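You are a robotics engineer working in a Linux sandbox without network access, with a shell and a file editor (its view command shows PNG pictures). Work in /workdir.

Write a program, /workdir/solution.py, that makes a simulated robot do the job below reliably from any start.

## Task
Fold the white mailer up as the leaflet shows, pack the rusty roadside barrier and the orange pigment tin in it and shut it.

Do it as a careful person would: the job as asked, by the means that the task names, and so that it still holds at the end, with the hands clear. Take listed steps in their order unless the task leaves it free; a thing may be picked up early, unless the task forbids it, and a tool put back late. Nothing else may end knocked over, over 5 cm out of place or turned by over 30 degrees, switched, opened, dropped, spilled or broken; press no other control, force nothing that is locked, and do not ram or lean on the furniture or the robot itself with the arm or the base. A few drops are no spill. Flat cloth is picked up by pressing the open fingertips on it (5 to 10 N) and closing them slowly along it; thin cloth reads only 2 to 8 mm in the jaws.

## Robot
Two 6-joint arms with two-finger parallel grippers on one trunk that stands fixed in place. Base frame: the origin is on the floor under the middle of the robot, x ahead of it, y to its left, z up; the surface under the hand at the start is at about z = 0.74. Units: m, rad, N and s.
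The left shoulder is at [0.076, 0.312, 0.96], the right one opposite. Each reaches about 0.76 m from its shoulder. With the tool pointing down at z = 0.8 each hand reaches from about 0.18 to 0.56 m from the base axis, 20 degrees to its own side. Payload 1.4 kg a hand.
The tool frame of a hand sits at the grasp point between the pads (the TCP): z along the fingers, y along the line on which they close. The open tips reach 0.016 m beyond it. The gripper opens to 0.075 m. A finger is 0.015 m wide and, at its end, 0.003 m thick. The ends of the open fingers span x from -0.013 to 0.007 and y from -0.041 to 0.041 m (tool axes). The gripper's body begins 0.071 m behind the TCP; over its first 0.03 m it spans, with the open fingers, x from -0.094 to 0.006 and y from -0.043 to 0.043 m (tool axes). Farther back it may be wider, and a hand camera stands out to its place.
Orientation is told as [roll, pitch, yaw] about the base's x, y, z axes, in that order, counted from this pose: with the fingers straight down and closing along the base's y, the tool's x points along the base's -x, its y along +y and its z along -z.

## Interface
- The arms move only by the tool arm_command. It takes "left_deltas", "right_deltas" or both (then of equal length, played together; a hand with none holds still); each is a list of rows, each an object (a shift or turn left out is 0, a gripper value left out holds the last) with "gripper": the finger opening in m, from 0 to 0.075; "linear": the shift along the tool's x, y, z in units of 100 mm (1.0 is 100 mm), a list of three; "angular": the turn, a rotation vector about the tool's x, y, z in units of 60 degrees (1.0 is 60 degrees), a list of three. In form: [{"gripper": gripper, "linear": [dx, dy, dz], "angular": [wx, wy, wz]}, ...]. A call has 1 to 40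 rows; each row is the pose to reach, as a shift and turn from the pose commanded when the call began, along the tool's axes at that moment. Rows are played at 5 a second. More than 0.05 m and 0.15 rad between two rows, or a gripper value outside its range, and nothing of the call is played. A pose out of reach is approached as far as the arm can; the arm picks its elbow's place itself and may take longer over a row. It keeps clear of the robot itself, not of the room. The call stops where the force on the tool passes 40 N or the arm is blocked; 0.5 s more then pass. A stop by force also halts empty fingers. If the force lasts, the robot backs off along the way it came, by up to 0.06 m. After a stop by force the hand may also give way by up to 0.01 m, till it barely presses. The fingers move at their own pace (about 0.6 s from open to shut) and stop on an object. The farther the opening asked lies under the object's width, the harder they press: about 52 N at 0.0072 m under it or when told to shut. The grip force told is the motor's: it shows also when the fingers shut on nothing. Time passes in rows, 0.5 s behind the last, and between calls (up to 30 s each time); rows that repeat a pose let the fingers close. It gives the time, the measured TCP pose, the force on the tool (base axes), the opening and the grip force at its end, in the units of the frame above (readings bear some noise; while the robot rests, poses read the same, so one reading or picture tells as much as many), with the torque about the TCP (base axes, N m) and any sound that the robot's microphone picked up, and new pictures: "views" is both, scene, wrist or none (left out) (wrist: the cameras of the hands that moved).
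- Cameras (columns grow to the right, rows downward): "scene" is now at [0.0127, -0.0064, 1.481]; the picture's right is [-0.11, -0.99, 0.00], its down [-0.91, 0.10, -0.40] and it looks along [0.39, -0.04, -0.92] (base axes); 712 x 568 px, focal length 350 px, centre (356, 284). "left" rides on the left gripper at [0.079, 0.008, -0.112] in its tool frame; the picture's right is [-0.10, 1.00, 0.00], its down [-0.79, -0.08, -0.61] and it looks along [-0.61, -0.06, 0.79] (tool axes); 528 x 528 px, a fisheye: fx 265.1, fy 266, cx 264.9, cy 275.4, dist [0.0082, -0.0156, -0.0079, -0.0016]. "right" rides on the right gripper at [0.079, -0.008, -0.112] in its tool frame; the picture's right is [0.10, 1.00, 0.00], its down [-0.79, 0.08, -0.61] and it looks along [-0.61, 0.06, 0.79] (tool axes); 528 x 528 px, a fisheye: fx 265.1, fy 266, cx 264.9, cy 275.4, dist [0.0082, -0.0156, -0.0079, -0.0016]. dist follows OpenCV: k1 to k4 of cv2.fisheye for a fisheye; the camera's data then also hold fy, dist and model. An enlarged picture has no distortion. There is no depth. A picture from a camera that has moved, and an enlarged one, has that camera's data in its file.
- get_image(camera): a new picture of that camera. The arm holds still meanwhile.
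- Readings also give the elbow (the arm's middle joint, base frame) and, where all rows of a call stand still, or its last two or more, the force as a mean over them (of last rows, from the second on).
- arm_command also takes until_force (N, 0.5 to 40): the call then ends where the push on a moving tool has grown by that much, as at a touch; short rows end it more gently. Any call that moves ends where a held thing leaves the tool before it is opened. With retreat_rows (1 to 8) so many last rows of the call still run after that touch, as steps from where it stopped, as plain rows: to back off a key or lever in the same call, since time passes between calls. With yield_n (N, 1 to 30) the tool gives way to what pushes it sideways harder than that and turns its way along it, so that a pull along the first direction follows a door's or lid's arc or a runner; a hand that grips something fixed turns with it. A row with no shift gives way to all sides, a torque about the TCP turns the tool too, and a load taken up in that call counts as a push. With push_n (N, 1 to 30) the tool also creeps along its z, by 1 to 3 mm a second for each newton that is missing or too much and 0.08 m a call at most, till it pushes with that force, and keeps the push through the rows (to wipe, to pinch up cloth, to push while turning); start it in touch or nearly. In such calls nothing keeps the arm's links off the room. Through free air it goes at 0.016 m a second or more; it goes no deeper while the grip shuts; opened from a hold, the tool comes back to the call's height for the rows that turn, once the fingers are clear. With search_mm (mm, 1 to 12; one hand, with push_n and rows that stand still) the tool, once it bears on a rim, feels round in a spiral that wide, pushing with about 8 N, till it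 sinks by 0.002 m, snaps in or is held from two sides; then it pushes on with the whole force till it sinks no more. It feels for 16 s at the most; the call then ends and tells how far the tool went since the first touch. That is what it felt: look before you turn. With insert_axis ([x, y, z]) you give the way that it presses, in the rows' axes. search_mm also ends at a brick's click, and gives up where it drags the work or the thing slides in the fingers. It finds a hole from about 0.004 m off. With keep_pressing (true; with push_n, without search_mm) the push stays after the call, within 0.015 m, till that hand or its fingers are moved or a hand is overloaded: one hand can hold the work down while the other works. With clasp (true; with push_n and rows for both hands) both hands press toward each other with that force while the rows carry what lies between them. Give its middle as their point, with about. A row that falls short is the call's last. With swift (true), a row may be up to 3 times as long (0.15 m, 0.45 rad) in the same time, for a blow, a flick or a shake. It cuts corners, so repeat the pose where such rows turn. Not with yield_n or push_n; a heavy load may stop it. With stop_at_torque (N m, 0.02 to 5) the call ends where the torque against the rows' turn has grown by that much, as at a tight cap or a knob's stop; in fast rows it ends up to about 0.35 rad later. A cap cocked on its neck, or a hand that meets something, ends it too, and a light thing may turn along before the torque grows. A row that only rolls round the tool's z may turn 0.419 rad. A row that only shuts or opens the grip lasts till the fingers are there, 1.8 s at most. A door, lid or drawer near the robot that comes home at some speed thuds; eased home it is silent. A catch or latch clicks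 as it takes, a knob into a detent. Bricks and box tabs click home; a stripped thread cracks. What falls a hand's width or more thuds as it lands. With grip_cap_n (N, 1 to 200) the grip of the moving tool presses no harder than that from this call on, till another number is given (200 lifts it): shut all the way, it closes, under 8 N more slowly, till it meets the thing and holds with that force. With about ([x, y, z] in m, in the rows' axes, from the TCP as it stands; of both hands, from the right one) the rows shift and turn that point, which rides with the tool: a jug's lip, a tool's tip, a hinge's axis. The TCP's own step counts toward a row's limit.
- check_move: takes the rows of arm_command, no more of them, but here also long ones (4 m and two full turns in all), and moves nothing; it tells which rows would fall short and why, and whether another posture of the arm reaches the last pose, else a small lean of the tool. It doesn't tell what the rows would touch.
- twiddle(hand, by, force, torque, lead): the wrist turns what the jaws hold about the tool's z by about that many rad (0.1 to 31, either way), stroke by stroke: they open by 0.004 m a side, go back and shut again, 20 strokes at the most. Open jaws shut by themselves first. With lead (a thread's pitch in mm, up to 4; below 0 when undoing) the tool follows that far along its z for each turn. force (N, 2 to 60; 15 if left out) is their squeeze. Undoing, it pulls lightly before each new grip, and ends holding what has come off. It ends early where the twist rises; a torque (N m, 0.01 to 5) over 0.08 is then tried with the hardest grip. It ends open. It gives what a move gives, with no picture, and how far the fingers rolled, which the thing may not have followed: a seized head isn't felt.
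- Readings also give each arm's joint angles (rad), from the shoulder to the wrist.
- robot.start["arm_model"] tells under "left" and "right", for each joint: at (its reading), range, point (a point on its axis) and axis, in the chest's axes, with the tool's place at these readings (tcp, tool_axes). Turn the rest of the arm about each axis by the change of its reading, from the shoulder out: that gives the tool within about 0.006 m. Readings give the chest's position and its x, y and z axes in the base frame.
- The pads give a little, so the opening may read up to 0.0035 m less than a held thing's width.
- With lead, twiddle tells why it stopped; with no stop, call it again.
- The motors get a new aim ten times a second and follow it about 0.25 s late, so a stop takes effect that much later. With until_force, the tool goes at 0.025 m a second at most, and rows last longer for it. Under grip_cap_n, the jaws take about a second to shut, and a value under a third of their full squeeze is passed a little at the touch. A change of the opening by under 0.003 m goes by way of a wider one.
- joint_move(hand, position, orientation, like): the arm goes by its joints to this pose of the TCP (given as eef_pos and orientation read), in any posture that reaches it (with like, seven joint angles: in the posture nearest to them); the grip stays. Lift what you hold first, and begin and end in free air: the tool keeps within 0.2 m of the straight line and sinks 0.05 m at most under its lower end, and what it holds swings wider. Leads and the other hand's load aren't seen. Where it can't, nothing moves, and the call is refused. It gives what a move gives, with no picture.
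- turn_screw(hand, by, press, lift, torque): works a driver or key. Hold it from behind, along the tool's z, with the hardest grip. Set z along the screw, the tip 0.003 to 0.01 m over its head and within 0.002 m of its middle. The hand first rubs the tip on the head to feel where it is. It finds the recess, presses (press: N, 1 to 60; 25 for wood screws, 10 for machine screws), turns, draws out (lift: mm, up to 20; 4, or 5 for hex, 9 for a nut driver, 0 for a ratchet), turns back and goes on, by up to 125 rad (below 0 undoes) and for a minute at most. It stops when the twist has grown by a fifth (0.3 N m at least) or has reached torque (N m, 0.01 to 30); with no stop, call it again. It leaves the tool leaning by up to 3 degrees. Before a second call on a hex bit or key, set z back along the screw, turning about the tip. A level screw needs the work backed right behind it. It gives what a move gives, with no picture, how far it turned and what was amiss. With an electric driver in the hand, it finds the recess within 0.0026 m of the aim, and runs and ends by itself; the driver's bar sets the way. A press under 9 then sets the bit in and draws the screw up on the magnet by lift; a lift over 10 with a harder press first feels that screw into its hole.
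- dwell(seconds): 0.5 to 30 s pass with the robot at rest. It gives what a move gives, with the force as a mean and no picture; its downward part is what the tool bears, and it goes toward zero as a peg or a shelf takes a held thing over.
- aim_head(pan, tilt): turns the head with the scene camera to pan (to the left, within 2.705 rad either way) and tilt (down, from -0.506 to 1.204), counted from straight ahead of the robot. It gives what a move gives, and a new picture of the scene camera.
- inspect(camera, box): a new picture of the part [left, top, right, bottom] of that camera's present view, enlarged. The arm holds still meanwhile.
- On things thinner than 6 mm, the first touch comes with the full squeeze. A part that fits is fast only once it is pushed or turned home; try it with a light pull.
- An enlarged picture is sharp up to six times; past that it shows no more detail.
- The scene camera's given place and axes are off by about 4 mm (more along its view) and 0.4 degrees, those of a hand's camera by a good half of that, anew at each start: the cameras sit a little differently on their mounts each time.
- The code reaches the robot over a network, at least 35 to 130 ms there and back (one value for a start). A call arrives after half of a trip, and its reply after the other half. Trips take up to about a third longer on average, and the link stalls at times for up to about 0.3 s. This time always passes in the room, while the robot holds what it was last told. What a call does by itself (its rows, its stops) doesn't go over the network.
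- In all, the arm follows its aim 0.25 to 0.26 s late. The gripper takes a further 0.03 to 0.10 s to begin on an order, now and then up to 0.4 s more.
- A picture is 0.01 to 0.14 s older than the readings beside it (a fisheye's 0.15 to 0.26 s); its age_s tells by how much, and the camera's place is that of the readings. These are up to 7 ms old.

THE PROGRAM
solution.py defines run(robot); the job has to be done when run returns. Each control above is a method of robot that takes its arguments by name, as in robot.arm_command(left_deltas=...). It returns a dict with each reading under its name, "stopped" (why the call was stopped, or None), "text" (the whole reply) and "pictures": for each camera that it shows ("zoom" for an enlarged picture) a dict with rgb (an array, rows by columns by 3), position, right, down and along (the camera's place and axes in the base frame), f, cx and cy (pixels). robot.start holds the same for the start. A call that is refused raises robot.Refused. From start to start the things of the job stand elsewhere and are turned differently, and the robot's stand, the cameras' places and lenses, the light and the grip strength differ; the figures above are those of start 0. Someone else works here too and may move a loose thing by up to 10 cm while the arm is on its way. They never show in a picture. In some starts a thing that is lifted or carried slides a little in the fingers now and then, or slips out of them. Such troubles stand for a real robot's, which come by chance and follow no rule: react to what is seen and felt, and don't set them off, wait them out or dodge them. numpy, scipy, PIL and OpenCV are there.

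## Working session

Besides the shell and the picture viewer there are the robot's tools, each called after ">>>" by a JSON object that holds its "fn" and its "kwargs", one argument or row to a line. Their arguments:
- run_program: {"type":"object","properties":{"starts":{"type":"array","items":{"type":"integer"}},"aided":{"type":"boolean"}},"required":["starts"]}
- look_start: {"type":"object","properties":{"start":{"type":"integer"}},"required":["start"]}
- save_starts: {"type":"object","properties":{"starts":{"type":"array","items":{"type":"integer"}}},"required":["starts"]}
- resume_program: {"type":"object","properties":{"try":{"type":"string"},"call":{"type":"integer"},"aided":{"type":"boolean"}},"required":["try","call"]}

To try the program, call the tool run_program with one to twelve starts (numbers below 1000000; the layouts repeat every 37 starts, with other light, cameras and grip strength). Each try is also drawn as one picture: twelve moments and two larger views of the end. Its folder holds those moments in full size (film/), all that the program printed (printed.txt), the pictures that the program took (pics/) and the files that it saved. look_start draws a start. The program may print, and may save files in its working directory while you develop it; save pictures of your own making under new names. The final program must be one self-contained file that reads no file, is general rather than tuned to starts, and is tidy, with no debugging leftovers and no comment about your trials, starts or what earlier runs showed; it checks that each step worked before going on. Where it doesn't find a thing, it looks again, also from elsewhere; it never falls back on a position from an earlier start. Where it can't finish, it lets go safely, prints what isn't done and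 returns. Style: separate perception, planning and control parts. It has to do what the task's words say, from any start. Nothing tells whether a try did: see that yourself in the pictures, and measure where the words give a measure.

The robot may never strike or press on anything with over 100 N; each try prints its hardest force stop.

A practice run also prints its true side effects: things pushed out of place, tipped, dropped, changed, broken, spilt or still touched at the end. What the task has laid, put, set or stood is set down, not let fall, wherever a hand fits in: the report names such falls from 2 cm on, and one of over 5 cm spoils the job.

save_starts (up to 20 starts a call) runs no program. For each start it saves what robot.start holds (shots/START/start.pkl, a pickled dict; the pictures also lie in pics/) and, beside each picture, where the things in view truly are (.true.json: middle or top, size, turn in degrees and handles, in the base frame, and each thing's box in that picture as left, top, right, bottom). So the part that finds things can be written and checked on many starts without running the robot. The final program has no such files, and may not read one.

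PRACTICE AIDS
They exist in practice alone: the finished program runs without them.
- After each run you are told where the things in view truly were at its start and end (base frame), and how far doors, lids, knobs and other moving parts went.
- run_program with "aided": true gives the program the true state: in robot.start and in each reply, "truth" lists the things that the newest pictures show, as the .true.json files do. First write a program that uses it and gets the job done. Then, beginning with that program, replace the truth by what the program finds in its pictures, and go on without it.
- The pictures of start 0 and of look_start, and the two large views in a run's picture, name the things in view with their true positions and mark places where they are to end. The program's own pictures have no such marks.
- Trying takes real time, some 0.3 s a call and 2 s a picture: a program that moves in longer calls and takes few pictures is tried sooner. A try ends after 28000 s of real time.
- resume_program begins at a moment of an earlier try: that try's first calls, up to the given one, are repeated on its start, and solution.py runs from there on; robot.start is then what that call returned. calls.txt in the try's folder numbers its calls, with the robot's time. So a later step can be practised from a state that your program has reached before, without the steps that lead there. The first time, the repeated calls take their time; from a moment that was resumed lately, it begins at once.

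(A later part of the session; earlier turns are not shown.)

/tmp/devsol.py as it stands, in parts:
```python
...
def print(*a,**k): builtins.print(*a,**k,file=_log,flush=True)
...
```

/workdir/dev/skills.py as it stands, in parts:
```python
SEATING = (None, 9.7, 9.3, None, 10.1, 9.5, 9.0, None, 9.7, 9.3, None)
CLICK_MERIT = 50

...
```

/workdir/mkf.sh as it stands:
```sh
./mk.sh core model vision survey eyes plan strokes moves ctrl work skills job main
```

View /workdir/pics/ends070.png

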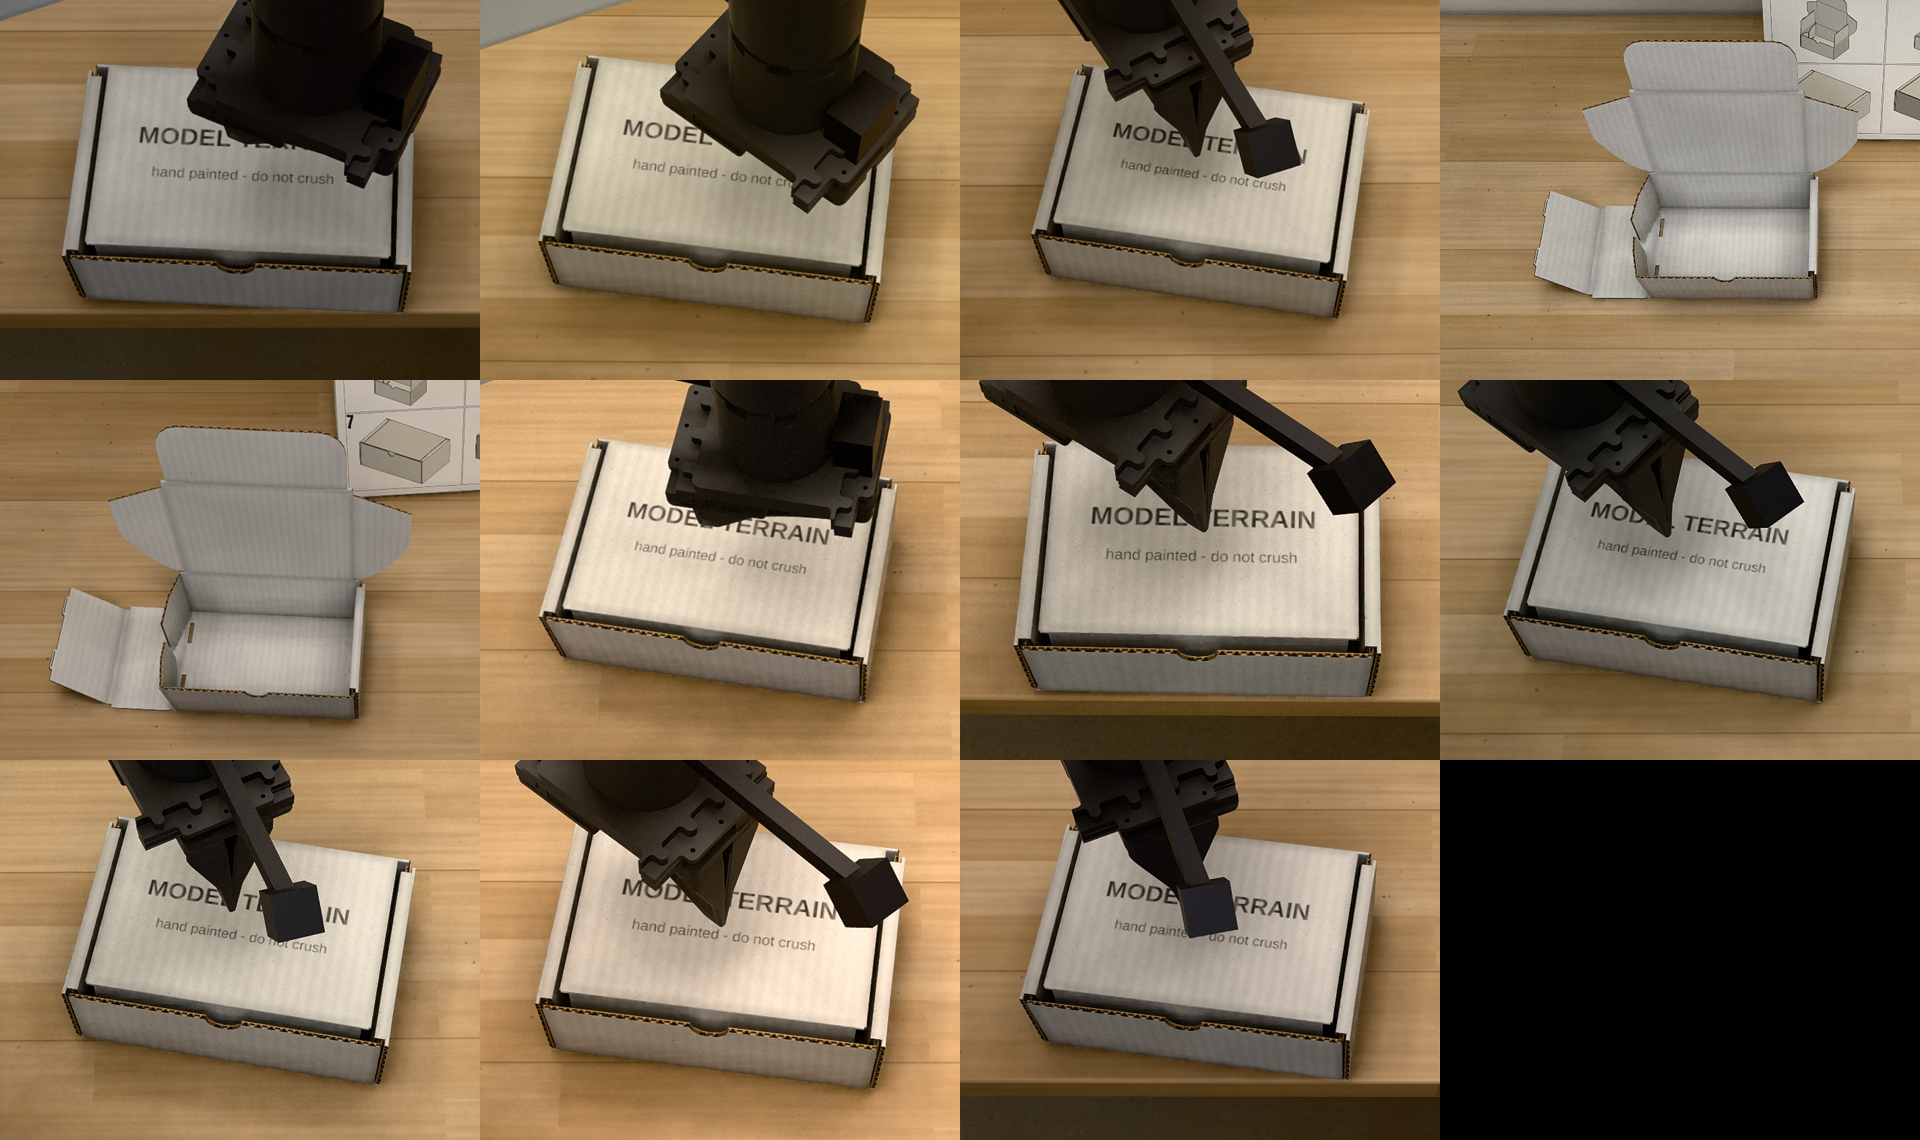

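```bash
cd /workdir; sed -i 's/^CLICK_MERIT = 50/CLICK_MERIT = 75/' dev/skills.py; ./mkf.sh; diff /tmp/final_071.py solution.py; python3 -c "
import runpy; g=runpy.run_path('solution.py'); print('loads', callable(g['run']), g['CLICK_MERIT'])"; grep -c -E "pickle|truth|open\(|SPY|SystemError" solution.py; tail -8 solution.py
```

```text
2132c2132
< CLICK_MERIT = 50
---
> CLICK_MERIT = 75
loads True 75
0
            job.persist(step)
            print(f"Done: {what}.")
        except Exception as trouble:
            with contextlib.suppress(Stuck, Astray, robot.Refused):
                job.clear_hands()
            print(f"Stopped: {trouble}. Not done: {'; '.join(left for left, _ in steps[done:])}.")
            return
    print("The mailer is folded, packed and shut.")
```

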